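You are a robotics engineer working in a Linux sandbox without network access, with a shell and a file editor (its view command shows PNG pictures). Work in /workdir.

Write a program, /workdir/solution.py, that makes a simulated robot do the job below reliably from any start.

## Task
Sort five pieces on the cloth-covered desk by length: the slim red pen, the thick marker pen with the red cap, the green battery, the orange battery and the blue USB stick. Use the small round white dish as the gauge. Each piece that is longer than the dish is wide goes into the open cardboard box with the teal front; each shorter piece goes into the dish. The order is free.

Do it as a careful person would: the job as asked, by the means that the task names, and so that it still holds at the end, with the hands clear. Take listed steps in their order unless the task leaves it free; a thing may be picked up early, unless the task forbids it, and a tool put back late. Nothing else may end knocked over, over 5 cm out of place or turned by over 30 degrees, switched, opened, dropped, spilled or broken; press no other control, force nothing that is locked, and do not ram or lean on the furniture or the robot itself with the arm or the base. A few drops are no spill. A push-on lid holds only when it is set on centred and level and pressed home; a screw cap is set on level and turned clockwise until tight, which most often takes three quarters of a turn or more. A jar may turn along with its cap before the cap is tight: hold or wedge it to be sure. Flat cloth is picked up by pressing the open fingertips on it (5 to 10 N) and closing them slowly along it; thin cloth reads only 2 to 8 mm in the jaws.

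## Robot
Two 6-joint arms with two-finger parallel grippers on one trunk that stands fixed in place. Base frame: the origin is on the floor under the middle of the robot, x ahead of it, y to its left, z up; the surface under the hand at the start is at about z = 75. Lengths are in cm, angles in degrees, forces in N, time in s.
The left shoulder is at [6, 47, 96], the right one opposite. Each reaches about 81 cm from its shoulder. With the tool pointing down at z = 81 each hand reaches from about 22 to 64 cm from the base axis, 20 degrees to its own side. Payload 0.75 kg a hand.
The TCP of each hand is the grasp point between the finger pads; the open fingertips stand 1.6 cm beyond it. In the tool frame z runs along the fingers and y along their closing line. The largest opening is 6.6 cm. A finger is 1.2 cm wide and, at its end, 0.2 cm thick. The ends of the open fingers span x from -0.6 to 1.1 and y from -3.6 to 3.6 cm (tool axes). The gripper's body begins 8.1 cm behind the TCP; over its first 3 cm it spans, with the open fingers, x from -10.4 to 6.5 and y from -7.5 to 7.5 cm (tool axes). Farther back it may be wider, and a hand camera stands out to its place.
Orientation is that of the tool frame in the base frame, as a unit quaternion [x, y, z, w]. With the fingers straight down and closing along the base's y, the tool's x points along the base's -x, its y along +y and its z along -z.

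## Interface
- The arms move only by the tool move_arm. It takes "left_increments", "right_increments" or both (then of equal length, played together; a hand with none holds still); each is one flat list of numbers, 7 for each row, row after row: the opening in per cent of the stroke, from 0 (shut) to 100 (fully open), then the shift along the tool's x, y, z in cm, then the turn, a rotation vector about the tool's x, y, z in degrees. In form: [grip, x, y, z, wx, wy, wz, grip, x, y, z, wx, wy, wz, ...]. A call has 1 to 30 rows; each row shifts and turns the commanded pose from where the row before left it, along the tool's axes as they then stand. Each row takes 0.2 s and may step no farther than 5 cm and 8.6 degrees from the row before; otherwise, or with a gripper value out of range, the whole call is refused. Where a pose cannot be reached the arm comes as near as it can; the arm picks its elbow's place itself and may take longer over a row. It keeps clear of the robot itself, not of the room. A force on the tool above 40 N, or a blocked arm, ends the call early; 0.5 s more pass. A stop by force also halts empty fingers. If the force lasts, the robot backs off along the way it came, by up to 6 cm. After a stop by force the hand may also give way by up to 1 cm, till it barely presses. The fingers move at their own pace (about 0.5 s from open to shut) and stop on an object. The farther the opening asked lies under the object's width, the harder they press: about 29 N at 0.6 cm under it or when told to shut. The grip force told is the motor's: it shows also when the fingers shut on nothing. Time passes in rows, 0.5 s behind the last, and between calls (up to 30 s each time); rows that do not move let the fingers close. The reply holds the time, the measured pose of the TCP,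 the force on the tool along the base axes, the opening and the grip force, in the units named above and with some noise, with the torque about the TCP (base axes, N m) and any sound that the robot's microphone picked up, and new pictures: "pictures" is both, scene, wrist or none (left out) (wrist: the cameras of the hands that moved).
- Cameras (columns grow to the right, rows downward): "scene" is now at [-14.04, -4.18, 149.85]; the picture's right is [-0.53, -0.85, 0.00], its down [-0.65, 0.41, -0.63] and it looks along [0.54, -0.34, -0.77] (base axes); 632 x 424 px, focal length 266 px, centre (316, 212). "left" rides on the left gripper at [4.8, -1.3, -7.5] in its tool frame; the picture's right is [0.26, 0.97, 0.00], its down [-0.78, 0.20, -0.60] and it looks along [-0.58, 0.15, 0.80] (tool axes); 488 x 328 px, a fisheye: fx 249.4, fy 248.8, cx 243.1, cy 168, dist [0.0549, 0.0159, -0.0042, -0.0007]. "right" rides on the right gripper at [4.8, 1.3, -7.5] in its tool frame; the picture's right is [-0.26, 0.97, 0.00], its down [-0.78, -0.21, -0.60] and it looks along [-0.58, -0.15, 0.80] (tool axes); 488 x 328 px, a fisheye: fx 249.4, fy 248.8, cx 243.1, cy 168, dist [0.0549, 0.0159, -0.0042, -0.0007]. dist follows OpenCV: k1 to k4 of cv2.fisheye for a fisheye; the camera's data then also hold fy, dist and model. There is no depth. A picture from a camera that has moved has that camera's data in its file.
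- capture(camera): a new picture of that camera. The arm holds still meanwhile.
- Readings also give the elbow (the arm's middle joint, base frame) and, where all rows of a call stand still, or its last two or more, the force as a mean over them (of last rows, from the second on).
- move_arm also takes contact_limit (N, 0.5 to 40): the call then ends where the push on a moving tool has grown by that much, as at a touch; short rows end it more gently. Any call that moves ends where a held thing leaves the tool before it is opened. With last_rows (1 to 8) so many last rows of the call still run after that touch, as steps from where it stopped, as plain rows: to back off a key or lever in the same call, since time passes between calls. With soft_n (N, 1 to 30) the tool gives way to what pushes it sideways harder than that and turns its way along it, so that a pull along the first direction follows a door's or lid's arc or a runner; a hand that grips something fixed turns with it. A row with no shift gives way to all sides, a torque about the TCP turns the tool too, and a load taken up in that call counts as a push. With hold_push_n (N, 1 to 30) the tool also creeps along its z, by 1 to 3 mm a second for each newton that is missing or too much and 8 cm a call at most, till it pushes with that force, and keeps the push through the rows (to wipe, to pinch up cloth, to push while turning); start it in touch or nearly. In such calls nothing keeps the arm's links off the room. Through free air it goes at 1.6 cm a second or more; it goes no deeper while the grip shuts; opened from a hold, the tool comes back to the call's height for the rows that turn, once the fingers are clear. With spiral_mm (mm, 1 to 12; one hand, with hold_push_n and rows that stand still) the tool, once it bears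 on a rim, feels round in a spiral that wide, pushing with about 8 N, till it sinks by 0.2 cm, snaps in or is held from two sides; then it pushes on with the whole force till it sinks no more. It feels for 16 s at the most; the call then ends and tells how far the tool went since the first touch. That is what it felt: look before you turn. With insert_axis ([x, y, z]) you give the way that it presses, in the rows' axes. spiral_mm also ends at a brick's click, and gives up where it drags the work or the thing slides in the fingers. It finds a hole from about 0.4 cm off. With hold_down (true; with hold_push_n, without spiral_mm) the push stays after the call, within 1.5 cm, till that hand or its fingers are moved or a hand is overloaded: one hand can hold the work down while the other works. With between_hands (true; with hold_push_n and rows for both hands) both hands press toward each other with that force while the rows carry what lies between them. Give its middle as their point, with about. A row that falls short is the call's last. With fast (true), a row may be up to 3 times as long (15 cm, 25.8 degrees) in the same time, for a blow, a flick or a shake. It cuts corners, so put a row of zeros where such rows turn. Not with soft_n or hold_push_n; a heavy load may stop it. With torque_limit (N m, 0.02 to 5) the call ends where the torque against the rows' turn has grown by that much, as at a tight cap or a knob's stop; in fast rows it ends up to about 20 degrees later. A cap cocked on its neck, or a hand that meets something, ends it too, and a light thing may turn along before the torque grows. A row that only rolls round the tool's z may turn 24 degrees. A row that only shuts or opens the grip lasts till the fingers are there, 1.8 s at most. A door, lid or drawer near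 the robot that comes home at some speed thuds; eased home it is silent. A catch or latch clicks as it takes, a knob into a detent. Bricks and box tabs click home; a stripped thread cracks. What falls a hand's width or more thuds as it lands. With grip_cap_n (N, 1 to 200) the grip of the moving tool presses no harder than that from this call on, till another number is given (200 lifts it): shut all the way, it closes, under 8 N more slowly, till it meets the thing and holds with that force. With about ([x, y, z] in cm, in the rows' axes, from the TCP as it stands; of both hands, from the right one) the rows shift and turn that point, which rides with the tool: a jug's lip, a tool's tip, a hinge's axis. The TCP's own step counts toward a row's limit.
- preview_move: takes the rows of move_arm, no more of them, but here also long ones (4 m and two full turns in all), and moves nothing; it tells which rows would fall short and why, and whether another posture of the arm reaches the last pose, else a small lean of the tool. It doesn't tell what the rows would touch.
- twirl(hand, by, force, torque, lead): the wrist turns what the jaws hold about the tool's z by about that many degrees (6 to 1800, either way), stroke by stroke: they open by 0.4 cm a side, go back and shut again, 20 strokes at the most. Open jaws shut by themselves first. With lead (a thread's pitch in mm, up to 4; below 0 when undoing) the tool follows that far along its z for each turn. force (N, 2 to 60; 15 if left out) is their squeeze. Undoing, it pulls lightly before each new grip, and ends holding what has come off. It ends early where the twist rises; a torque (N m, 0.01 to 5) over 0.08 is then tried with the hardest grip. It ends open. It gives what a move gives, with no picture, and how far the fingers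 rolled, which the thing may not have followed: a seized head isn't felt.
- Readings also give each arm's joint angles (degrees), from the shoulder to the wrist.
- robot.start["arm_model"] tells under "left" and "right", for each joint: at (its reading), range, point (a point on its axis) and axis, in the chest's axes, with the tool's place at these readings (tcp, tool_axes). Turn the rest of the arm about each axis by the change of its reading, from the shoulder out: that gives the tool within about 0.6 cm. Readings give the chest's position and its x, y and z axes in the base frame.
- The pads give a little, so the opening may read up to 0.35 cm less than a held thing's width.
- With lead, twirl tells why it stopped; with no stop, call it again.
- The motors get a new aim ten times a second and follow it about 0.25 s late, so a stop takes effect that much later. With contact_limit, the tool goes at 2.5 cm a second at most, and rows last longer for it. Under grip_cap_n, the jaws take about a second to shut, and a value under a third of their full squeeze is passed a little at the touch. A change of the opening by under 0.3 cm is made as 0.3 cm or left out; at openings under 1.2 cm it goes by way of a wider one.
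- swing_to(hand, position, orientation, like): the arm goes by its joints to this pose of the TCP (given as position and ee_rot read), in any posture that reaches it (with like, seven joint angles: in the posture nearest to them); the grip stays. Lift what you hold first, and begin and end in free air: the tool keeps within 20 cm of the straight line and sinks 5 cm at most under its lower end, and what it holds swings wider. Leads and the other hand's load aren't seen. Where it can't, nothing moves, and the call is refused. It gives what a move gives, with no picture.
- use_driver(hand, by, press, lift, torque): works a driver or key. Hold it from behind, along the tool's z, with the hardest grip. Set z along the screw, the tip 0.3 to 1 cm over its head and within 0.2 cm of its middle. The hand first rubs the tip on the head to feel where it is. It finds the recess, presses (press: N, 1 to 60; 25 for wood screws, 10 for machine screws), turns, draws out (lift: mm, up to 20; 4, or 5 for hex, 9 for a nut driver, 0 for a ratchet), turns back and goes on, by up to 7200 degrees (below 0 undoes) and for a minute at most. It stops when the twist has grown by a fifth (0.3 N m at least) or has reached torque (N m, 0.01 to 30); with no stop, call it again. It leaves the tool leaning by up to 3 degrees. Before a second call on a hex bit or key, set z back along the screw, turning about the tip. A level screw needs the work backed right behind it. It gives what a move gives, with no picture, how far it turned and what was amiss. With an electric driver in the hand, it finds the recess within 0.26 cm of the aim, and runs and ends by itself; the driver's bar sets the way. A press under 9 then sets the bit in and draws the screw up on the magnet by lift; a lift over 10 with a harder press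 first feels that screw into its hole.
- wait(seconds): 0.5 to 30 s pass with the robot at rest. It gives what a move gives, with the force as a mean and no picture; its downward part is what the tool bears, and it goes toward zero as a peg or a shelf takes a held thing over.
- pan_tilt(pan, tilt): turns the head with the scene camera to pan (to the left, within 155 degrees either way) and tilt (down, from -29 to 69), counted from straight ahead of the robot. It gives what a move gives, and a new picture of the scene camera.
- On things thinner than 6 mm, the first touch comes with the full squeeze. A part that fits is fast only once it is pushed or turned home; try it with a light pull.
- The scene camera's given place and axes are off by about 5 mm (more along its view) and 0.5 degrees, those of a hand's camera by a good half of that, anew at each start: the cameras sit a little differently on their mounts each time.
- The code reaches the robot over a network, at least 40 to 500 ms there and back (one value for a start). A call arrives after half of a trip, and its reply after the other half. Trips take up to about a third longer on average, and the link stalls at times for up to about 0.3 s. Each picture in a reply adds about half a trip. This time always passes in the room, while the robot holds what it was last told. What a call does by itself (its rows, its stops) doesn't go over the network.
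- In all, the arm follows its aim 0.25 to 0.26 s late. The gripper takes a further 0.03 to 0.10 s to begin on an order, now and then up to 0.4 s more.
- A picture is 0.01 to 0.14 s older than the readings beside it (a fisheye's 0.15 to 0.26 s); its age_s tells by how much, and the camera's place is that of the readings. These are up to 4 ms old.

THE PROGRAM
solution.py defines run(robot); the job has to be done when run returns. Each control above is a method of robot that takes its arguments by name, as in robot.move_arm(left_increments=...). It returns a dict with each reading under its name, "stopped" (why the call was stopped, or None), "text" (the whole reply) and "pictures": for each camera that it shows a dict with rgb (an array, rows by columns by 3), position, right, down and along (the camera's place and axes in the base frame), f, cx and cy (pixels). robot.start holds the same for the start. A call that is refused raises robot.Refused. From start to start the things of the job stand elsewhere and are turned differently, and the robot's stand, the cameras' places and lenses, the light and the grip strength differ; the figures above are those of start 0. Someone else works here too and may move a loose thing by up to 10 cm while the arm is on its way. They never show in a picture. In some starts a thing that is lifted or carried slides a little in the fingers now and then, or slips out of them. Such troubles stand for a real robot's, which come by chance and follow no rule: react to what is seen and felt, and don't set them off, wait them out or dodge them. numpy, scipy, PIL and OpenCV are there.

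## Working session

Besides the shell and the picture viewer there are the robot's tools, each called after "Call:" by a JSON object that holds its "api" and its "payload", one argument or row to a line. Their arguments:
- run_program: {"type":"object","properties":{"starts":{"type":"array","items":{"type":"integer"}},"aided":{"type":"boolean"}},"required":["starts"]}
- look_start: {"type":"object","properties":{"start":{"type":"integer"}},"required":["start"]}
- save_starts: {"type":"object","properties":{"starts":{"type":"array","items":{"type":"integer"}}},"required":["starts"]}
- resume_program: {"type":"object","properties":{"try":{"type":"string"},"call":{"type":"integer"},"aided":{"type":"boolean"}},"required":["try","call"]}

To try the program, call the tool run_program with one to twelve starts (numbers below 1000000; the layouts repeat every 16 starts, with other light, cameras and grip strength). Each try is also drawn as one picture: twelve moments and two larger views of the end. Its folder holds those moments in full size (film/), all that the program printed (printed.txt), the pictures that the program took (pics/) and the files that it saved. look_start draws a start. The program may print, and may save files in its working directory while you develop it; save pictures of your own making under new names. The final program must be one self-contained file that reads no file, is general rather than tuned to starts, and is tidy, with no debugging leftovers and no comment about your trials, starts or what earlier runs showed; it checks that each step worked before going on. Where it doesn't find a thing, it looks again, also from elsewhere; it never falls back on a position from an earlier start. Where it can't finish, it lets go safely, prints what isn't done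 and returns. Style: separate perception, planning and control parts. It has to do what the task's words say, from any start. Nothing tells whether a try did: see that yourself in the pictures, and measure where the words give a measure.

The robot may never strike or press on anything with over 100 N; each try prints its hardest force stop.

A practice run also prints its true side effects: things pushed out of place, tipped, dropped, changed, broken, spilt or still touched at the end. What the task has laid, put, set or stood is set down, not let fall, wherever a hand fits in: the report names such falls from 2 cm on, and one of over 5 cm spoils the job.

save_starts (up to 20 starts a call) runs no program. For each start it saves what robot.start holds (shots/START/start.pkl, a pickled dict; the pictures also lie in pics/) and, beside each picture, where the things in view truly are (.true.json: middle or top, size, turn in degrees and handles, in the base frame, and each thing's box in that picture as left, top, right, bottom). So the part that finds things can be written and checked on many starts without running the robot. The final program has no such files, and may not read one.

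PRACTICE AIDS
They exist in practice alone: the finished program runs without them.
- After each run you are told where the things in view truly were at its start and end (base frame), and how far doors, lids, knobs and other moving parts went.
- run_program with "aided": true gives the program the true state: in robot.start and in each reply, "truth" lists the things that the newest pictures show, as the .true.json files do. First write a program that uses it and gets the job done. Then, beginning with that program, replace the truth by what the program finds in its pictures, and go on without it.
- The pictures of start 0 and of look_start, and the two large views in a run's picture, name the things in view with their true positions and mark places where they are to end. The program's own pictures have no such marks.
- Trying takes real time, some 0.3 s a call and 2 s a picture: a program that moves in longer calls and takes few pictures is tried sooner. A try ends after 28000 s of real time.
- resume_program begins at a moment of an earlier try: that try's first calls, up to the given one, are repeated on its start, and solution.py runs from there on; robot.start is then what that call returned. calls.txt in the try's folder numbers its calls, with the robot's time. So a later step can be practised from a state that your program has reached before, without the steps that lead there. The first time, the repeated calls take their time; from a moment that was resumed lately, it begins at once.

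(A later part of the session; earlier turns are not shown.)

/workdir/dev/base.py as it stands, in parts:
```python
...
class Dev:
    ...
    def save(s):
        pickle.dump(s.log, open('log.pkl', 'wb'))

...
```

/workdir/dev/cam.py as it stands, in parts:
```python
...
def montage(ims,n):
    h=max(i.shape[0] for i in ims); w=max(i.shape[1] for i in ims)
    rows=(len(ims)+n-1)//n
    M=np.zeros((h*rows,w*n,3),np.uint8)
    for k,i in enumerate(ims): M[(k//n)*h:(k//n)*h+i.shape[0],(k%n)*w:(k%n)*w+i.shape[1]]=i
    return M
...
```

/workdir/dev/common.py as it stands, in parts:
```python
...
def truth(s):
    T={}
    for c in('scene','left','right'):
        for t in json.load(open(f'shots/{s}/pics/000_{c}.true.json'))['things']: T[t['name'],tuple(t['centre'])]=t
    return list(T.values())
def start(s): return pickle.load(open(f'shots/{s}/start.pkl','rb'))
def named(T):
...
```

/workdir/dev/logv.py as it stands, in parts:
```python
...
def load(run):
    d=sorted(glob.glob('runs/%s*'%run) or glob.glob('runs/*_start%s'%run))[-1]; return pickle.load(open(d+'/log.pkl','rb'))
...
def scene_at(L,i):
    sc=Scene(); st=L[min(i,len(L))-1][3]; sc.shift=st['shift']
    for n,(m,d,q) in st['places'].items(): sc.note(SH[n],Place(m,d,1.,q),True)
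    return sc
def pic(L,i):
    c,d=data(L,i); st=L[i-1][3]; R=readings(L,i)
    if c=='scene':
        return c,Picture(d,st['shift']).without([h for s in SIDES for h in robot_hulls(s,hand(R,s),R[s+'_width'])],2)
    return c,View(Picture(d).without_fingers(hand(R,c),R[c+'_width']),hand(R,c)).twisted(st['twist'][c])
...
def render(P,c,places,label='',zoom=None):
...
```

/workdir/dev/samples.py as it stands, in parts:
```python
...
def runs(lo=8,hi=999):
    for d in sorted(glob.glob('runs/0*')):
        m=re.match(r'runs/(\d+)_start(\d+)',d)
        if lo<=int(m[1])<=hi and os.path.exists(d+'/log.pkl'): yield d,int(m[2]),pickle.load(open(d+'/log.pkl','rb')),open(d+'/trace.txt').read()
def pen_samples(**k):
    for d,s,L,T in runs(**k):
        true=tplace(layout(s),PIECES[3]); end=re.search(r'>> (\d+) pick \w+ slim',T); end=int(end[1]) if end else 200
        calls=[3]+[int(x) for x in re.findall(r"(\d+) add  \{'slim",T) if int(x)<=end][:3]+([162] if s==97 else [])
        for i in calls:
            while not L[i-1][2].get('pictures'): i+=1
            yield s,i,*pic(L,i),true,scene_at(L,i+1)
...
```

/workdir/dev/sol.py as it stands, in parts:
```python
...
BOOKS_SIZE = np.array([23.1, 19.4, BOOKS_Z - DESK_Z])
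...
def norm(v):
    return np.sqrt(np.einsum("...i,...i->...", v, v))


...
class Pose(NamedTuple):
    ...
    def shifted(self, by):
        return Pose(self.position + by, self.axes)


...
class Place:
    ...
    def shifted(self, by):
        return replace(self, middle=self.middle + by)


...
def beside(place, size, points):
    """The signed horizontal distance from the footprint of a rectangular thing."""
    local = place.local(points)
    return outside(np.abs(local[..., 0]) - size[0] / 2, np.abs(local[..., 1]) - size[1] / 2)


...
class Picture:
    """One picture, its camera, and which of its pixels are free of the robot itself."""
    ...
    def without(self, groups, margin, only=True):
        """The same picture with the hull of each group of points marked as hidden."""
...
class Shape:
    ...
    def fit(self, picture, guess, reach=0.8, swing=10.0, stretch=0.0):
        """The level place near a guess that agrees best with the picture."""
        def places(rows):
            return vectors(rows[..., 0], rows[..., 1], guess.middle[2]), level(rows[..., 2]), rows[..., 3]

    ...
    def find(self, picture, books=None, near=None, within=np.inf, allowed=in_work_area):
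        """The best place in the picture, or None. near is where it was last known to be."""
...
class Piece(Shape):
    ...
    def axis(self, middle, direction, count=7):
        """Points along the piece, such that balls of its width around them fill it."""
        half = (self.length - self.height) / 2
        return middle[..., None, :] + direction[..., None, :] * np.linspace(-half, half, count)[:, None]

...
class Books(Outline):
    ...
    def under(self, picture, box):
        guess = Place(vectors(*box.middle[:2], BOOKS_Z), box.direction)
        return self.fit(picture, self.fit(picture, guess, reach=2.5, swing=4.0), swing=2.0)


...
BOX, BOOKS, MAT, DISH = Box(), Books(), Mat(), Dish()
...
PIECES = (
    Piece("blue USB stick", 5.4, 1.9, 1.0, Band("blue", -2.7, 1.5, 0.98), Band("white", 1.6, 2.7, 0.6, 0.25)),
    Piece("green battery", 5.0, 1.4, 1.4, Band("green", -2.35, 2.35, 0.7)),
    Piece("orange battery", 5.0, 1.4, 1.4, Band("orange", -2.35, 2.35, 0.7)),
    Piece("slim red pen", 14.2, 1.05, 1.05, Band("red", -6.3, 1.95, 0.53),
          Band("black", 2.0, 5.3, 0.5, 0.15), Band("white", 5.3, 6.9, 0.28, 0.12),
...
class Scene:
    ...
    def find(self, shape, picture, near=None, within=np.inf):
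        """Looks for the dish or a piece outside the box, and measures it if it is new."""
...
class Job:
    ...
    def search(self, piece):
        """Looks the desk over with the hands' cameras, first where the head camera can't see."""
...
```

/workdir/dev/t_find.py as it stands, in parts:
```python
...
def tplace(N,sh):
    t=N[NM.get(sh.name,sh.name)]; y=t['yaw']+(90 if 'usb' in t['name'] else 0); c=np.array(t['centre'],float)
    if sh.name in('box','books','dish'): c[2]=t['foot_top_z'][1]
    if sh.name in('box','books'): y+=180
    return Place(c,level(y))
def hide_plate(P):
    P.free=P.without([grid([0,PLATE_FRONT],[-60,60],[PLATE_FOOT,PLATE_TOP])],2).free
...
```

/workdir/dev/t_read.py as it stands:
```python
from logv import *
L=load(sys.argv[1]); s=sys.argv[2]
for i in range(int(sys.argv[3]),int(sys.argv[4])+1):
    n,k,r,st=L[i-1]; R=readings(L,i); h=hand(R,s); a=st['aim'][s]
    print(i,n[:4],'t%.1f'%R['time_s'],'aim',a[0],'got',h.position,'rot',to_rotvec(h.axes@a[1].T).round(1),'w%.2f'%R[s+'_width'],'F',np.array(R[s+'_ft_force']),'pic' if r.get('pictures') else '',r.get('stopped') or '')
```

View /workdir/v/m.png

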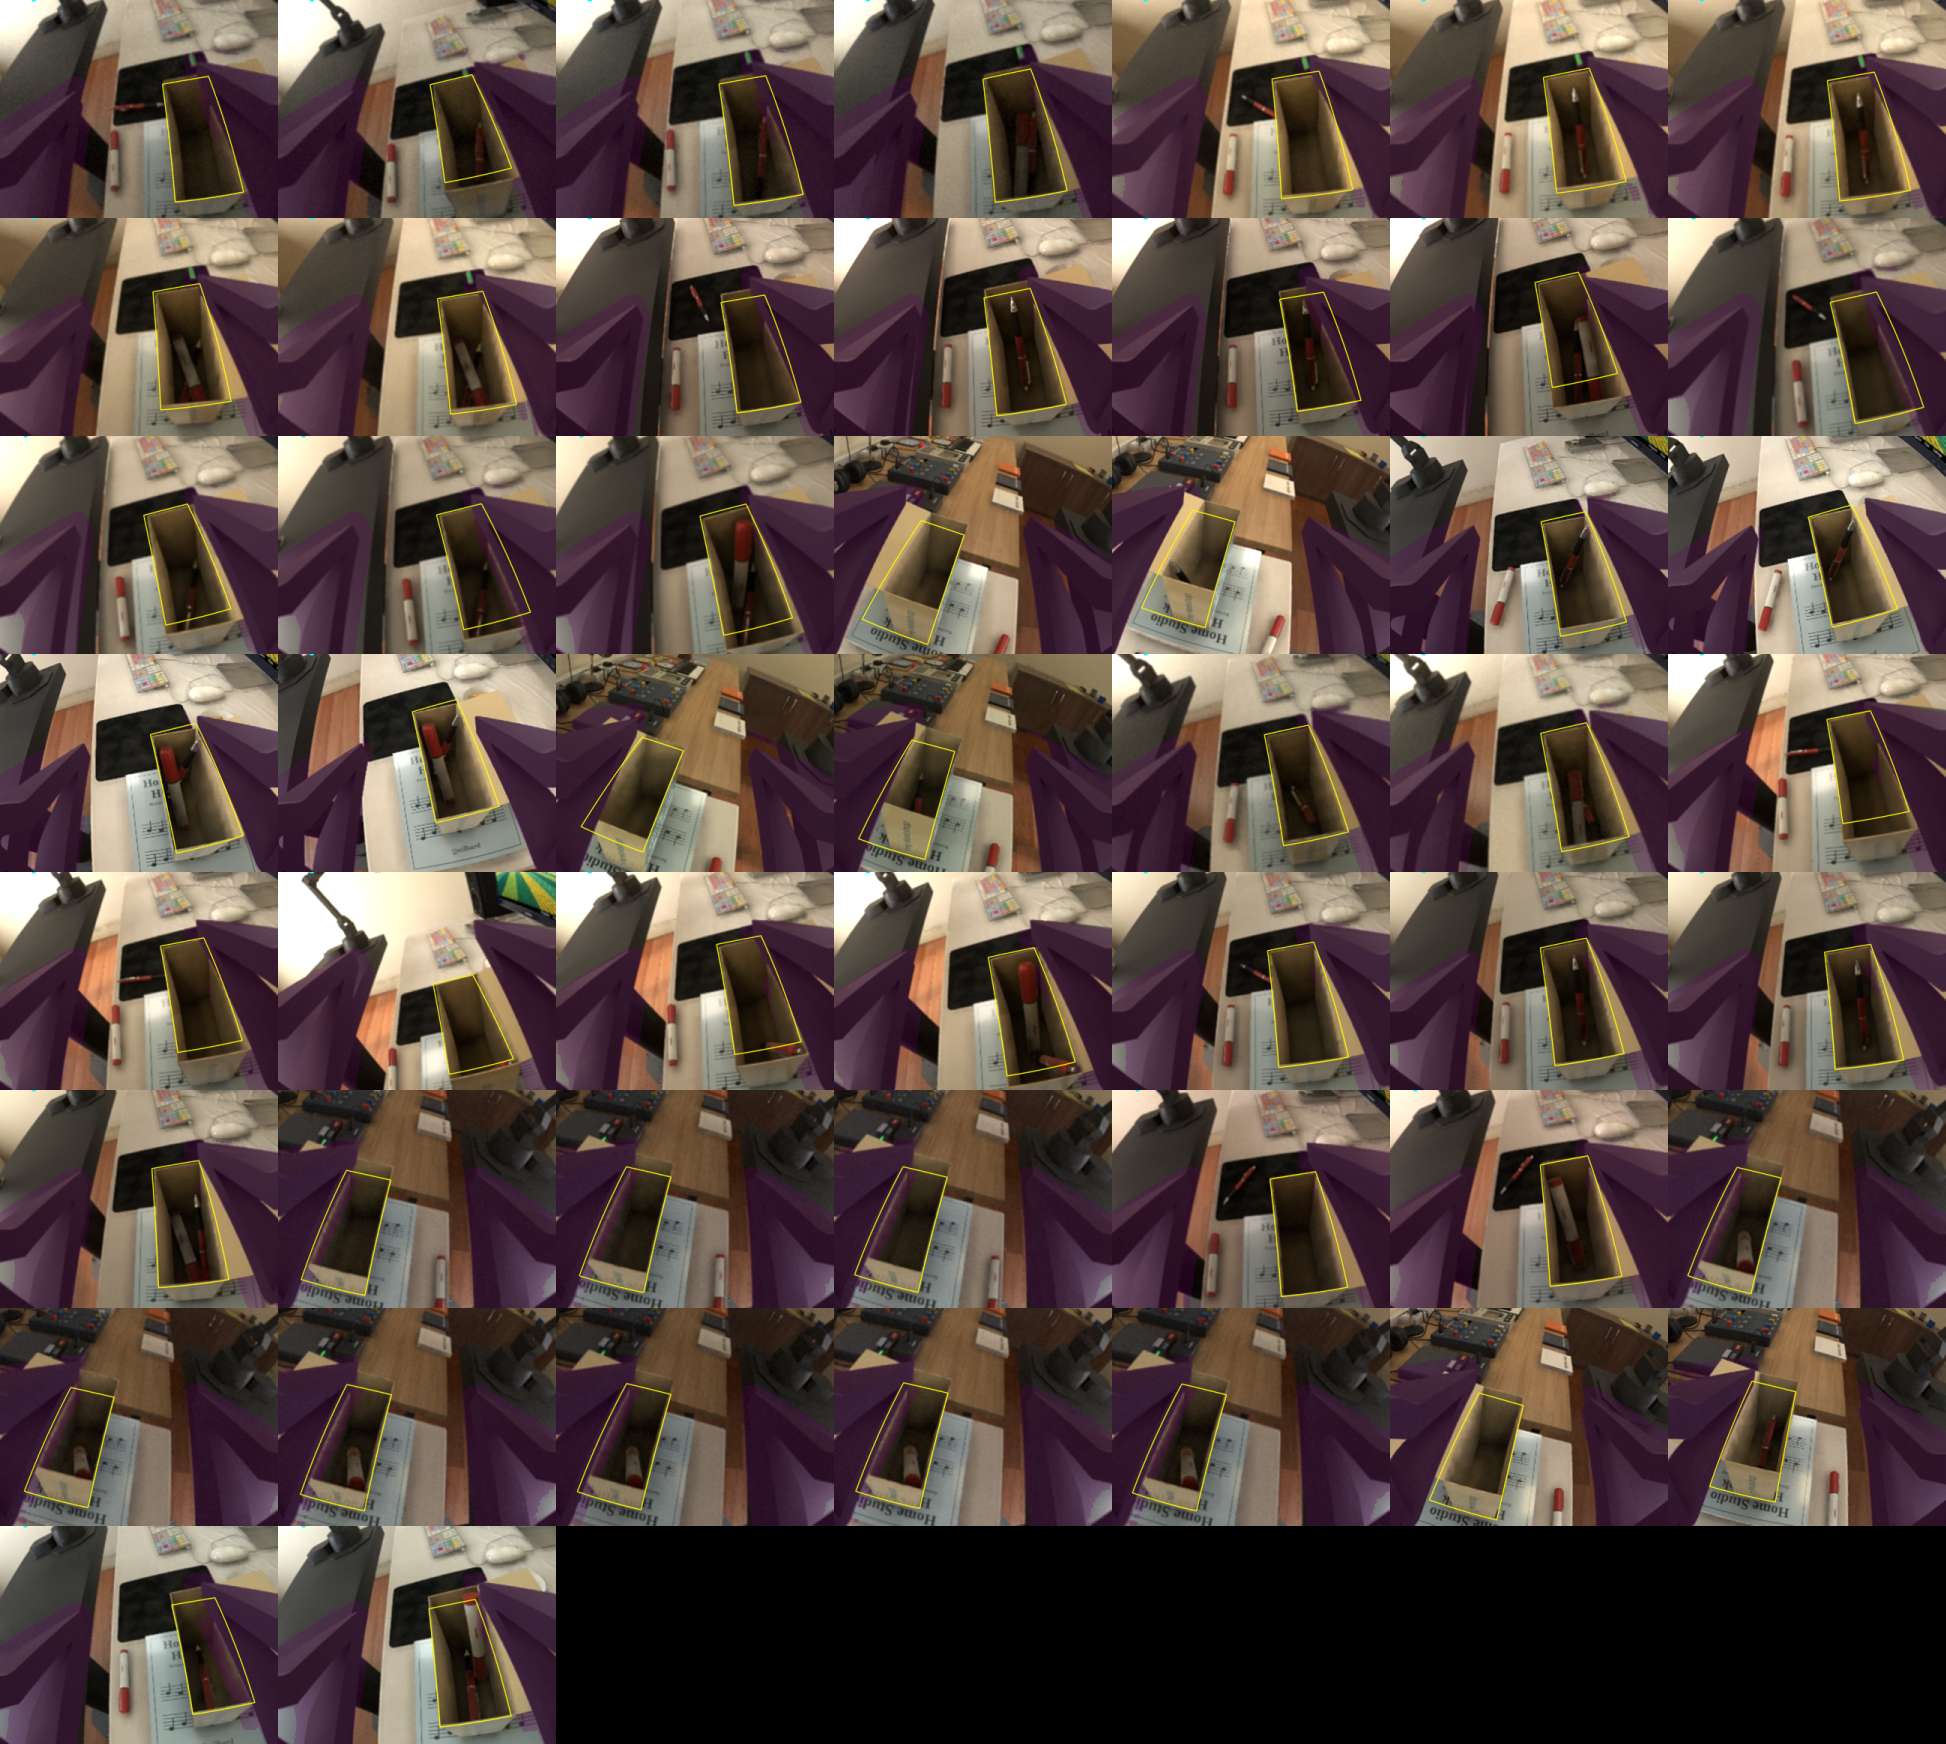

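```bash
cd /workdir; sed -n '/put_in_box/,$p' runs/009_start105/trace.txt | grep -v ' path ' | cut -c1-200 | head -70; cat runs/009_start105/printed.txt
```

```text
>> 161 put_in_box left slim red pen
   164 fit_in_hand -> P([-3.86 -0.28  1.26] d[1.   0.02 0.  ] q0.54)
>> 164 let_go left slim red pen
   174 let_go left slim red pen M([49.17 -6.44 97.69] o3.0 c1.1 n[  5.14 -78.15   1.16   3.99]) 9.98 -> None
   177 look_into_box -> (,P([49.74 -7.38 93.7 ] d[-0.03  1.    0.  ] q0.52))
>> 177 recover slim red pen
>> 177 sort slim red pen
>> 180 search slim red pen
>> 218 recover slim red pen
>> 218 sort thick marker pen
>> 220 sight_box right M([ 49.93 -10.92  97.42] o3.6 c1.3 n[179.98 -73.9   -0.07   3.72])
   222 look_into_box -> (,P([ 49.61 -11.06  93.7 ] d[-0.05  1.    0.  ] q0.80))
   223 sight_box -> ([ 1.41 -0.58 -0.  ],[0. 0. 0.])
>> 225 approach right thick marker pen
   226 add  {'thick marker pen': 'P([36.86 -5.38 76.15] d[-0.31 -0.95  0.  ] q0.73)', 'dish': 'None'} -> [2.29 2.   0.58]
   229 add  {'thick marker pen': 'P([36.53 -4.4  76.15] d[-0.3  -0.96  0.  ] q0.75)', 'dish': 'None'} -> [2.65 1.94 1.14]
   233 add  {'thick marker pen': 'P([36.52 -4.29 76.15] d[-0.28 -0.96  0.  ] q0.75)', 'dish': 'None'} -> [3.21 1.6  1.52]
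   233 approach -> (P([36.57 -4.29 76.15] d[-0.29 -0.96  0.  ] q0.79),M([35.51 -7.64 77.2 ] o4.5 c0.5 n[-1.    0.12]))
>> 233 pick right thick marker pen
   248 touch_down -> -0.42
!! 250 stopped in row 6 (right hand): the held thing left the tool; the commanded pose is now the measured one []
>> 250 recover thick marker pen
>> 251 sort thick marker pen
>> 252 sight_box right M([ 50.22 -11.04  97.39] o3.6 c1.3 n[179.99 -73.98  -0.07   3.69])
   256 look_into_box -> (,P([ 49.23 -10.04  93.7 ] d[-0.07  1.    0.  ] q0.93))
   257 sight_box -> ([1.03 0.47 0.  ],[3.21 1.6  1.52])
>> 259 approach right thick marker pen
   260 add  {'thick marker pen': 'P([36.11 -6.14 76.15] d[-0.33 -0.95  0.  ] q0.82)', 'dish': 'None', 'slim red pen': 'P([41.33 -6.38 75.82] d[-0.09 -1.    0.  ] q0.56)'} -> [2.54 2.63 1.25]
   263 add  {'thick marker pen': 'P([35.85 -6.27 76.15] d[-0.32 -0.95  0.  ] q0.73)', 'dish': 'None', 'slim red pen': 'P([41.75 -7.26 75.82] d[ 0.1  -0.99  0.  ] q0.56)'} -> [2.24 2.37 2.51]
   267 add  {'thick marker pen': 'P([35.95 -6.13 76.15] d[-0.29 -0.96  0.  ] q0.72)', 'dish': 'None', 'slim red pen': 'P([41.09 -5.68 75.82] d[-0.14 -0.99  0.  ] q0.65)'} -> [3.38 2.47 1.05]
   267 approach -> (P([36.01 -6.09 76.15] d[-0.32 -0.95  0.  ] q0.75),M([34.86 -9.37 77.16] o4.7 c0.4 n[-1.   0.2]))
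>> 267 pick right thick marker pen
   280 touch_down -> -0.38
   283 fit_in_hand -> P([-3.76  0.26  0.79] d[ 1.    0.02 -0.03] q0.84)
>> 283 put_in_box right thick marker pen
   287 fit_in_hand -> P([-3.71  0.11  0.87] d[ 1.    0.02 -0.07] q0.87)
>> 287 let_go right thick marker pen
   299 let_go right thick marker pen M([49.09 -9.79 97.24] o3.6 c1.2 n[180.71 -72.12  -0.13   3.54]) 9.48 -> None
   302 look_into_box -> (,P([ 49.38 -10.    93.7 ] d[-0.08  1.    0.  ] q0.84))
>> 302 sort slim red pen
>> 303 recover slim red pen
>> 303 sort slim red pen
>> 304 recover slim red pen
>> 304 sort slim red pen
>> 305 recover slim red pen
>> 305 sort slim red pen
>> 306 sight_box right M([ 50.3  -11.83  97.15] o3.0 c0.6 n[179.31 -65.88   0.     3.45])
   309 look_into_box -> (,P([ 49.35 -10.34  93.7 ] d[-0.05  1.    0.  ] q0.89))
   310 sight_box -> ([1.2  0.12 0.  ],[3.21 1.6  1.52])
>> 312 approach right slim red pen
>> 314 recover slim red pen
>> 314 review
cpu 31.962566301000003 calls 316 shift [ 2.11 -0.47  0.  ]
slim red pen: it isn't seen in the box.
slim red pen: it can't be found.
thick marker pen: the right arm was stopped: stopped in row 6 (right hand): the held thing left the tool; the commanded pose is now the measured one.
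slim red pen: no hand can get at it.
slim red pen: no hand can get at it.
slim red pen: no hand can get at it.
slim red pen: it isn't where it was.
The blue USB stick is in the dish: it is 5.5 cm long, the dish 10.4 cm wide.
The green battery is in the dish: it is 5.1 cm long, the dish 10.4 cm wide.
The orange battery is in the dish: it is 4.5 cm long, the dish 10.4 cm wide.
NOT DONE: the slim red pen isn't sorted.
The thick marker pen is in the box: it is 13.3 cm long, the dish 10.4 cm wide.
```

```bash
cd /workdir; python dev/logv.py 105 251 257 260 267 303 314
```

```text
(no output)
```

View /workdir/v/m.png

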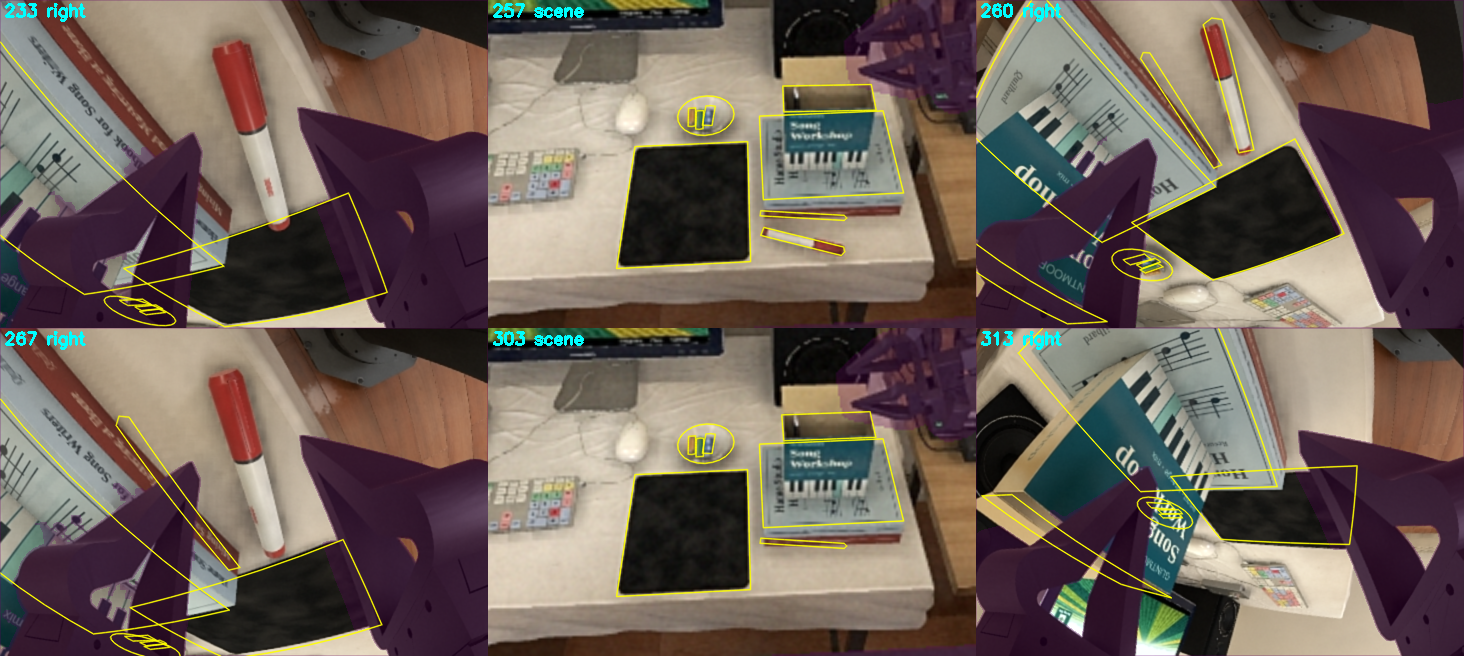

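```bash
cd /workdir; cat > dev/t_false.py <<'E'
from samples import *
for p in PIECES: p.good_enough=0.3
def go(P,books,true,tag):
    for p in PIECES:
        Q=P
        if true.get(p) is not None: Q=P.without([p.axis(true[p].middle,true[p].direction)],int(2.2*P.focal[0]/norm(true[p].middle-P.position))+2)
        f=p.find(Q,books)
        if f and f.quality>0.5: print(tag,p.name,(f.middle-books.middle).round(0),'b%.1f q%.2f seen %.2f'%(beside(books,BOOKS_SIZE,f.middle),f.quality,f.seen))
for s in range(56):
    st=start(s); N=named(truth(s)); P=Picture(st['pictures']['scene']); hide_plate(P)
    go(P,BOOKS.under(P,BOX.find(P)),{p:tplace(N,p) for p in PIECES if NM.get(p.name,p.name) in N},'s%d'%s)
pen=PIECES[3]
for d,s,L,T in runs():
    end=re.search(r'>> (\d+) put_in_box \w+ slim',T)
    if not end: continue
    for i in range(int(end[1])+12,len(L)+1):
        if L[i-1][2].get('pictures'):
            c,P=pic(L,i); sc=scene_at(L,i+1); sc.places.pop(pen,None); sc.lengths[pen]=14; f=sc.find(pen,P)
            if f and f.quality>0.5: print(s,i,c,(f.middle-sc.places[BOOKS].middle).round(0),'b%.1f q%.2f seen %.2f'%(beside(sc.places[BOOKS],BOOKS_SIZE,f.middle),f.quality,f.seen))
E
python dev/t_false.py
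```

```text
s0 thick marker pen [-8. 56. -4.] b44.0 q0.57 seen 0.74
s1 green battery [ 18. -26.  -4.] b16.3 q0.94 seen 1.00
s2 green battery [ 18. -26.  -4.] b16.6 q0.88 seen 1.00
s3 green battery [ 18. -26.  -4.] b17.0 q0.96 seen 1.00
s4 green battery [ 19. -26.  -4.] b17.2 q0.78 seen 1.00
s5 green battery [ 19. -26.  -4.] b17.2 q0.95 seen 1.00
s5 slim red pen [-15.  16.  -4.] b6.7 q0.52 seen 0.47
s6 green battery [ 3. 50. -4.] b38.8 q0.62 seen 1.00
s7 green battery [ 19. -27.  -4.] b18.0 q0.92 seen 1.00
s9 green battery [ 18. -26.  -4.] b16.5 q0.93 seen 1.00
s10 green battery [ 18. -26.  -4.] b16.9 q0.95 seen 1.00
s11 green battery [ 18. -27.  -4.] b17.2 q0.84 seen 1.00
s12 green battery [ 17. -25.  -4.] b15.4 q0.96 seen 1.00
s14 green battery [ 18. -25.  -4.] b15.7 q0.94 seen 1.00
s15 green battery [ 19. -26.  -4.] b17.6 q0.92 seen 1.00
s16 green battery [ 4. 50. -4.] b38.8 q0.63 seen 1.00
s16 thick marker pen [-6. 56. -4.] b44.1 q0.57 seen 0.81
s17 green battery [ 18. -26.  -4.] b16.8 q0.89 seen 1.00
s18 green battery [ 19. -26.  -4.] b17.2 q0.76 seen 1.00
s19 green battery [ 18. -27.  -4.] b17.4 q0.96 seen 1.00
s20 green battery [ 18. -26.  -4.] b16.9 q0.72 seen 1.00
s21 green battery [ 18. -26.  -4.] b16.9 q0.92 seen 1.00
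s22 green battery [ 4. 50. -4.] b38.9 q0.54 seen 1.00
s23 green battery [ 18. -26.  -4.] b17.0 q0.86 seen 1.00
s24 green battery [ 3. 51. -4.] b39.6 q0.60 seen 1.00
s25 green battery [ 19. -27.  -4.] b17.9 q0.68 seen 1.00
s26 green battery [ 18. -27.  -4.] b17.4 q0.95 seen 1.00
s26 slim red pen [-16.  14.  -4.] b6.9 q0.52 seen 0.45
s27 green battery [ 19. -27.  -4.] b17.9 q0.95 seen 1.00
s28 blue USB stick [ 1. 66. -4.] b54.0 q0.51 seen 1.00
s28 green battery [ 18. -27.  -4.] b17.2 q0.93 seen 1.00
s29 green battery [ 18. -25.  -4.] b16.0 q0.73 seen 1.00
s30 green battery [ 19. -26.  -4.] b17.2 q0.78 seen 1.00
s31 green battery [ 19. -25.  -4.] b16.6 q0.76 seen 1.00
s31 thick marker pen [-6. 56. -4.] b44.3 q0.60 seen 0.70
s32 green battery [ 4. 51. -4.] b39.1 q0.70 seen 1.00
s32 thick marker pen [-6. 57. -4.] b44.7 q0.56 seen 0.80
s33 green battery [ 18. -27.  -4.] b17.5 q0.91 seen 1.00
s33 thick marker pen [ 3. 62. -4.] b50.2 q0.58 seen 1.00
s34 green battery [ 18. -26.  -4.] b16.6 q0.90 seen 1.00
s35 green battery [ 18. -26.  -4.] b16.8 q0.84 seen 1.00
s36 green battery [ 18. -26.  -4.] b16.8 q0.94 seen 1.00
s37 green battery [ 18. -26.  -4.] b16.3 q0.77 seen 1.00
s38 slim red pen [-17.  14.  -4.] b7.9 q0.53 seen 0.58
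s39 green battery [ 19. -27.  -4.] b17.8 q0.66 seen 1.00
s40 green battery [ 3. 51. -4.] b39.5 q0.58 seen 1.00
s41 green battery [ 19. -26.  -4.] b17.4 q0.85 seen 1.00
s42 green battery [ 18. -26.  -4.] b17.1 q0.83 seen 1.00
s43 green battery [ 19. -26.  -4.] b17.5 q0.92 seen 1.00
s44 green battery [ 19. -26.  -4.] b17.4 q0.96 seen 1.00
s45 green battery [ 19. -26.  -4.] b17.5 q0.92 seen 1.00
s46 green battery [ 18. -26.  -4.] b16.5 q0.75 seen 1.00
s47 green battery [ 18. -26.  -4.] b16.7 q0.94 seen 1.00
s48 green battery [ 3. 51. -4.] b39.0 q0.66 seen 1.00
s49 green battery [ 18. -26.  -4.] b16.8 q0.96 seen 1.00
s50 green battery [ 18. -26.  -4.] b16.3 q0.88 seen 1.00
s51 green battery [ 19. -26.  -4.] b17.2 q0.75 seen 1.00
s52 green battery [ 18. -26.  -4.] b16.9 q0.93 seen 1.00
s53 green battery [ 18. -26.  -4.] b16.4 q0.93 seen 1.00
s55 green battery [ 18. -26.  -4.] b16.9 q0.95 seen 1.00
102 163 right [-11.   5.  -4.] b1.2 q0.52 seen 0.60
102 166 right [-11.   5.  -4.] b0.9 q0.51 seen 0.42
102 170 right [-10.   5.  -4.] b0.8 q0.52 seen 0.33
102 184 right [-10.   2.  -4.] b0.7 q0.58 seen 0.58
111 244 right [-21.  -2.  -4.] b11.7 q0.53 seen 0.48
96 186 right [-17.  -5.  -4.] b7.8 q0.54 seen 0.64
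105 183 right [-17.  -2.  -4.] b6.9 q0.57 seen 0.60
105 198 left [-10.   3.  -4.] b0.6 q0.65 seen 0.55
105 202 left [-15.   4.  -4.] b5.3 q0.52 seen 0.52
105 252 scene [-10.   5.  -4.] b0.5 q0.72 seen 0.58
105 267 right [-10.   6.  -4.] b0.5 q0.59 seen 0.60
105 283 right [-7. 33. -4.] b21.8 q0.55 seen 0.35
105 302 right [-5. 13. -4.] b1.9 q0.52 seen 0.39
109 206 right [-10.   2.  -4.] b0.4 q0.59 seen 0.58
118 258 right [-10.   5.  -4.] b0.2 q0.73 seen 0.72
118 314 right [-11.  -5.  -4.] b1.1 q0.61 seen 0.47
99 203 right [-20.  -2.  -4.] b9.9 q0.58 seen 0.59
99 206 right [-3. 22. -4.] b10.6 q0.66 seen 0.73
```

```bash
cd /workdir; cat > dev/t_one.py <<'E'
from samples import *
ims=[]
for a in sys.argv[2:]:
    s,i=a.split(':'); L=load(s); i=int(i); sh=[p for p in (*PIECES,DISH) if sys.argv[1] in p.name][0]; sh.good_enough=.3
    c,P=pic(L,i); sc=scene_at(L,i+1); sc.places.pop(sh,None) if sh is not DISH else 0; f=sc.find(sh,P); print(f)
    ims.append(render(P,c,{sh:f,MAT:sc.places[MAT]},a))
save('v/m.png',montage(ims,3))
E
python dev/t_one.py slim 99:206 99:203 105:183
```

```text
Place(middle=array([37.76,  4.77, 75.83]), direction=array([ 0.16, -0.99,  0.  ]), scale=array(1.), quality=np.float64(0.6567776815825909), seen=np.float64(0.7260800332317917))
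Place(middle=array([ 21.55, -19.02,  75.83]), direction=array([-0.08,  1.  ,  0.  ]), scale=array(1.), quality=np.float64(0.5817630431867313), seen=np.float64(0.5908930611326503))
Place(middle=array([ 34.53, -14.11,  75.83]), direction=array([-0.34, -0.94,  0.  ]), scale=array(1.), quality=np.float64(0.5705106906241267), seen=np.float64(0.6004396289116589))
```

View /workdir/v/m.png

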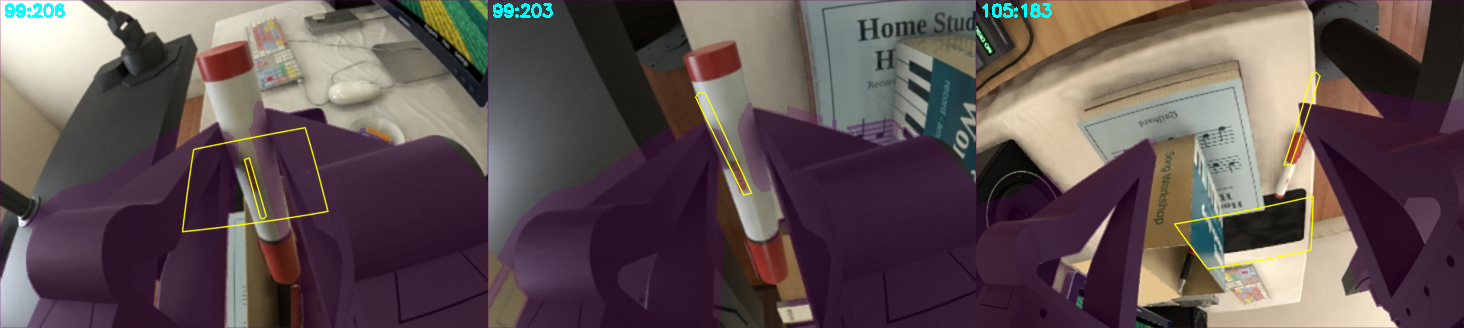

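```bash
cd /workdir; grep -h -E 'put_in_dish|let_go .* (blue|green|orange).*->|fit_in_hand|approach ->' runs/009_start105/trace.txt | head -18| cut -c1-170; grep -h -E 'put_in_dish|let_go .* (blue|green|orange).*->' runs/009_start109/trace.txt | cut -c1-170; cat > dev/t_dishmove.py <<'E'
from samples import *
for d,s,L,T in runs(lo=int(sys.argv[1]) if len(sys.argv)>1 else 8):
    out=[]; prev=None
    ev={int(m[1]):m[2][0]+m[3][0] for m in re.finditer(r'(\d+) let_go (\w+) (blue|green|orange).*->',T)}
    c,P0=pic(L,3 if L[2][2].get('pictures') else 4); sc=scene_at(L,6); dish=sc.places[DISH].shifted(-sc.shift)
    for i in range(3,len(L)+1):
        if i in ev: out.append('[%s]'%ev[i])
        if 'scene' in (L[i-1][2].get('pictures') or {}):
            c,P=pic(L,i); sh=L[i-1][3]['shift']; g=(prev or dish).shifted(sh); f=DISH.fit(P,DISH.fit(P,g,1.0,0),.2,0).shifted(-sh)
            if f.seen>.8 and f.quality>.55:
                if prev is None or norm(f.middle-prev.middle)>.25: out.append('%d:%s'%(i,(f.middle-dish.middle)[:2].round(1)))
                prev=f
    print(s,*out)
E
python dev/t_dishmove.py
```

```text
   15 approach -> (P([46.4  17.47 75.8 ] d[0.02 1.   0.  ] q0.92),M([46.4  16.98 77.21] o4.6 c0.6 n[-1.   14.66]))
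   32 fit_in_hand -> P([ 0.62 -0.17  1.57] d[ 0.99 -0.04 -0.1 ] q0.69)
>> 32 put_in_dish left blue USB stick
   35 fit_in_hand -> P([ 0.73 -0.3   1.7 ] d[ 0.97  0.02 -0.23] q0.87)
   44 let_go left blue USB stick M([63.59  9.34 78.86] o3.0 c1.6 n[-31.74  30.04  -0.17  -0.43   0.37   1.13]) 8.00 -> None
   56 approach -> (P([54.45 19.14 76.  ] d[-0.02 -1.    0.  ] q1.00),M([54.46 19.2  77.22] o4.4 c0.4 n[ 1.   14.76]))
   72 fit_in_hand -> P([ 0.07 -0.34  1.2 ] d[-0.98  0.02  0.19] q0.85)
>> 72 put_in_dish left green battery
   75 fit_in_hand -> P([ 0.   -0.28  1.2 ] d[-0.98  0.01  0.21] q0.90)
   84 let_go left green battery M([62.7  10.02 78.95] o2.5 c2.3 n[-23.18  26.89  -5.7   -0.84   1.13   1.8 ]) 8.00 -> None
   95 approach -> (P([51.56  8.27 76.  ] d[0.34 0.94 0.  ] q1.00),M([51.66  8.58 77.26] o4.3 c0.6 n[-1.   27.29]))
   114 fit_in_hand -> P([-0.08 -0.46  1.83] d[ 0.93  0.   -0.36] q0.86)
>> 114 put_in_dish left orange battery
   117 fit_in_hand -> P([-0.1  -0.25  1.87] d[ 0.92  0.01 -0.4 ] q0.89)
   129 let_go left orange battery M([64.76 13.33 79.02] o2.5 c1.6 n[-29.43  29.14  -1.76   1.19   2.09   1.35]) 8.00 -> None
   144 approach -> (P([40.96  8.1  75.82] d[-0.91 -0.41  0.  ] q0.90),M([37.58  6.59 77.05] o3.8 c0.5 n[-1.   -0.17]))
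   161 fit_in_hand -> P([-3.98 -0.16  1.25] d[ 1.    0.01 -0.01] q0.78)
   164 fit_in_hand -> P([-3.86 -0.28  1.26] d[1.   0.02 0.  ] q0.54)
>> 30 put_in_dish left blue USB stick
   47 let_go left blue USB stick M([65.8   9.06 78.75] o3.0 c2.0 n[-27.86  38.28  -0.77  -0.79   0.44   1.36]) 8.00 -> None
>> 75 put_in_dish left green battery
   92 let_go left green battery M([63.87 10.13 78.34] o2.5 c1.8 n[-23.86  32.57  -2.65  -0.77   0.75   1.28]) 8.00 -> None
>> 121 put_in_dish left orange battery
   136 let_go left orange battery M([64.14  7.67 78.73] o2.5 c2.2 n[-35.62  37.15   3.44  -1.61  -0.89   1.62]) 8.00 -> None
102 3:[-0.   0.2] [rb] [ro]
104 3:[ 0.2 -0.1] [rb] [ro] 123:[-0.3 -0. ]
111 3:[ 0.2 -0.1] 4:[0. 0.] [lb] [lb] [lg] [lo]
96 3:[-0.  -0.1] 48:[ 0.4 -0. ] [rb] 90:[-0.2  0.3] [rg] [ro]Traceback (most recent call last):
  File "/workdir/dev/t_dishmove.py", line 5, in <module>
    c,P0=pic(L,3 if L[2][2].get('pictures') else 4); sc=scene_at(L,6); dish=sc.places[DISH].shifted(-sc.shift)
         ~~~^^^^^^^^^^^^^^^^^^^^^^^^^^^^^^^^^^^^^^^
  File "/workdir/dev/logv.py", line 20, in pic
    c,d=data(L,i); st=L[i-1][3]; R=readings(L,i)
        ~~~~^^^^^
  File "/workdir/dev/logv.py", line 8, in data
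    name,k,r,st=L[i-1]; c,d=list(r['pictures'].items())[0]
                            ~~~~~~~~~~~~~~~~~~~~~~~~~~~^^^
IndexError: list index out of range
```

```bash
cd /workdir; python - <<'E'
s=open('dev/t_dishmove.py').read()
s=s.replace("c,P0=pic(L,3 if L[2][2].get('pictures') else 4); sc=scene_at(L,6)","sc=scene_at(L,8)")
open('dev/t_dishmove.py','w').write(s)
E
python dev/t_dishmove.py; python dev/logv.py 105 35 45 75 85 117 130; python dev/t_read.py 105 left 34 46;python dev/t_read.py 105 left 116 130
```

```text
102 3:[-0.   0.2] [rb] [ro]
104 3:[ 0.2 -0.1] [rb] [ro] 123:[-0.3 -0. ]
111 3:[ 0.2 -0.1] 4:[0. 0.] [lb] [lb] [lg] [lo]
96 3:[-0.  -0.1] 48:[ 0.4 -0. ] [rb] 90:[-0.2  0.3] [rg] [ro]
105 5:[ 0. -0.] [lb] [lg] [lo]
109 5:[ 0.1 -0. ] [lb] [lg] [lo]
118 3:[-0.  -0.1] [rb] [rg] [ro]
120 3:[ 0. -0.] [rb] [rg] [ro]
97 3:[-0.  -0.1] 32:[-0.1 -0.2] [lb] [lg] 112:[ 0.6 -0.2] [lo]
99 5:[-0. -0.] [lb] [lg] [lo]
34 capt t50.0 aim [60.39 13.1  85.96] got [60.2  13.2  86.07] rot [ 0.2  0.7 -0.3] w1.81 F [-21.2  13.6   0.9] pic 
35 move t51.9 aim [60.39 13.1  85.96] got [60.28 13.13 86.14] rot [ 0.1  0.5 -0.2] w1.81 F [-17.   11.9   1.5] pic 
36 move t53.3 aim [60.31 11.68 85.66] got [60.38 11.69 85.99] rot [-0.   0.3  0.3] w1.81 F [-5.4  4.4  3.9]  
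37 move t54.3 aim [61.1  11.1  83.91] got [60.84 11.22 83.96] rot [0.1 0.8 0.3] w1.81 F [-20.7  13.9   1.6]  
38 move t55.3 aim [62.   10.48 82.24] got [61.78 10.6  82.23] rot [0.2 0.6 0.1] w1.81 F [-22.4  14.6   2.2]  
39 move t56.3 aim [62.9   9.86 80.57] got [62.88  9.84 80.51] rot [ 0.1  0.3 -0.2] w1.81 F [-27.   17.5   2. ]  
40 move t57.2 aim [63.5   9.43 79.17] got [63.58  9.42 79.16] rot [ 0.   0.  -0.2] w1.81 F [-27.4  19.3   2.6]  
41 move t58.2 aim [63.51  9.36 78.91] got [63.57  9.36 78.95] rot [-0.1  0.4  0.1] w1.81 F [-28.4  19.8   4.1]  
42 move t59.6 aim [63.51  9.36 78.91] got [63.67  9.3  78.93] rot [0.1 0.5 0.2] w3.00 F [-12.    9.8   2.9]  
43 move t61.2 aim [60.12 11.48 87.83] got [60.02 11.49 85.76] rot [0.8 1.8 0.1] w3.00 F [ 24.8 -16.3  -2.2]  
44 move t62.5 aim [60.12 11.48 87.83] got [59.92 11.56 85.71] rot [1.1 1.8 0.1] w6.59 F [11.9 -7.9 -5.8]  
45 move t63.5 aim [60.12 11.48 87.83] got [59.91 11.56 85.74] rot [1.1 1.8 0.1] w6.59 F [10.  -6.9 -5.7] pic 
46 capt t63.5 aim [60.12 11.48 87.83] got [59.91 11.56 85.74] rot [1.1 1.8 0.1] w6.59 F [10.  -6.9 -5.7] pic 
116 capt t158.6 aim [61.74 15.28 86.  ] got [61.36 15.34 84.21] rot [ 0.6  2.  -0.2] w1.29 F [ 17.  -10.1  -3. ] pic 
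117 move t160.5 aim [61.74 15.28 86.  ] got [61.37 15.34 84.24] rot [ 0.6  2.  -0.2] w1.29 F [16.1 -9.3 -3. ] pic 
118 move t162.0 aim [61.83 15.36 87.5 ] got [61.6  15.57 85.18] rot [0.7 2.  0.3] w1.29 F [ 25.4 -13.8  -4.4]  
119 move t163.0 aim [61.72 15.25 88.21] got [61.48 15.5  85.82] rot [0.9 2.2 0.3] w1.29 F [ 19.3 -10.6  -4.7]  
120 move t164.0 aim [62.55 14.7  86.48] got [62.2  14.87 86.37] rot [0.3 0.9 0.1] w1.29 F [-19.4  10.9   0.9]  
121 move t165.0 aim [63.2  14.31 84.62] got [62.88 14.41 84.7 ] rot [-0.1  0.4  0. ] w1.29 F [-22.8  14.    1.1]  
122 move t165.9 aim [63.82 13.96 82.76] got [63.46 14.03 82.86] rot [-0.3  0.5  0.1] w1.29 F [-24.3  14.1  -0.2]  
123 move t167.1 aim [64.45 13.62 80.89] got [64.11 13.66 80.83] rot [-0.3  0.6  0.2] w1.29 F [-25.8  15.7   2.8]  
124 move t168.1 aim [65.01 13.34 79.35] got [64.66 13.4  79.59] rot [-0.3  0.3  0.1] w1.29 F [-24.3  14.4   5.2]  
125 move t169.1 aim [65.09 13.28 78.87] got [64.9  13.31 79.22] rot [-0.4  0.2  0.1] w1.29 F [-26.4  15.4   4.5]  
126 move t170.1 aim [64.98 13.3  78.71] got [64.88 13.31 79.08] rot [-0.4  0.  -0. ] w1.29 F [-23.7  14.8   5.1]  
127 move t171.4 aim [64.98 13.3  78.71] got [64.84 13.23 78.99] rot [-0.4  0.  -0. ] w2.49 F [-18.7  12.    5.3]  
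128 move t173.0 aim [61.65 15.43 87.77] got [61.4  15.38 85.71] rot [0.6 1.4 0. ] w2.49 F [ 22.5 -14.5  -2.7]  
129 move t174.4 aim [61.65 15.43 87.77] got [61.35 15.48 85.68] rot [ 0.3  1.7 -0. ] w6.55 F [ 23.4 -14.2  -3.2]  
130 move t175.4 aim [61.65 15.43 87.77] got [61.34 15.49 85.69] rot [ 0.3  1.7 -0. ] w6.55 F [ 21.4 -13.   -3.6] pic 
```

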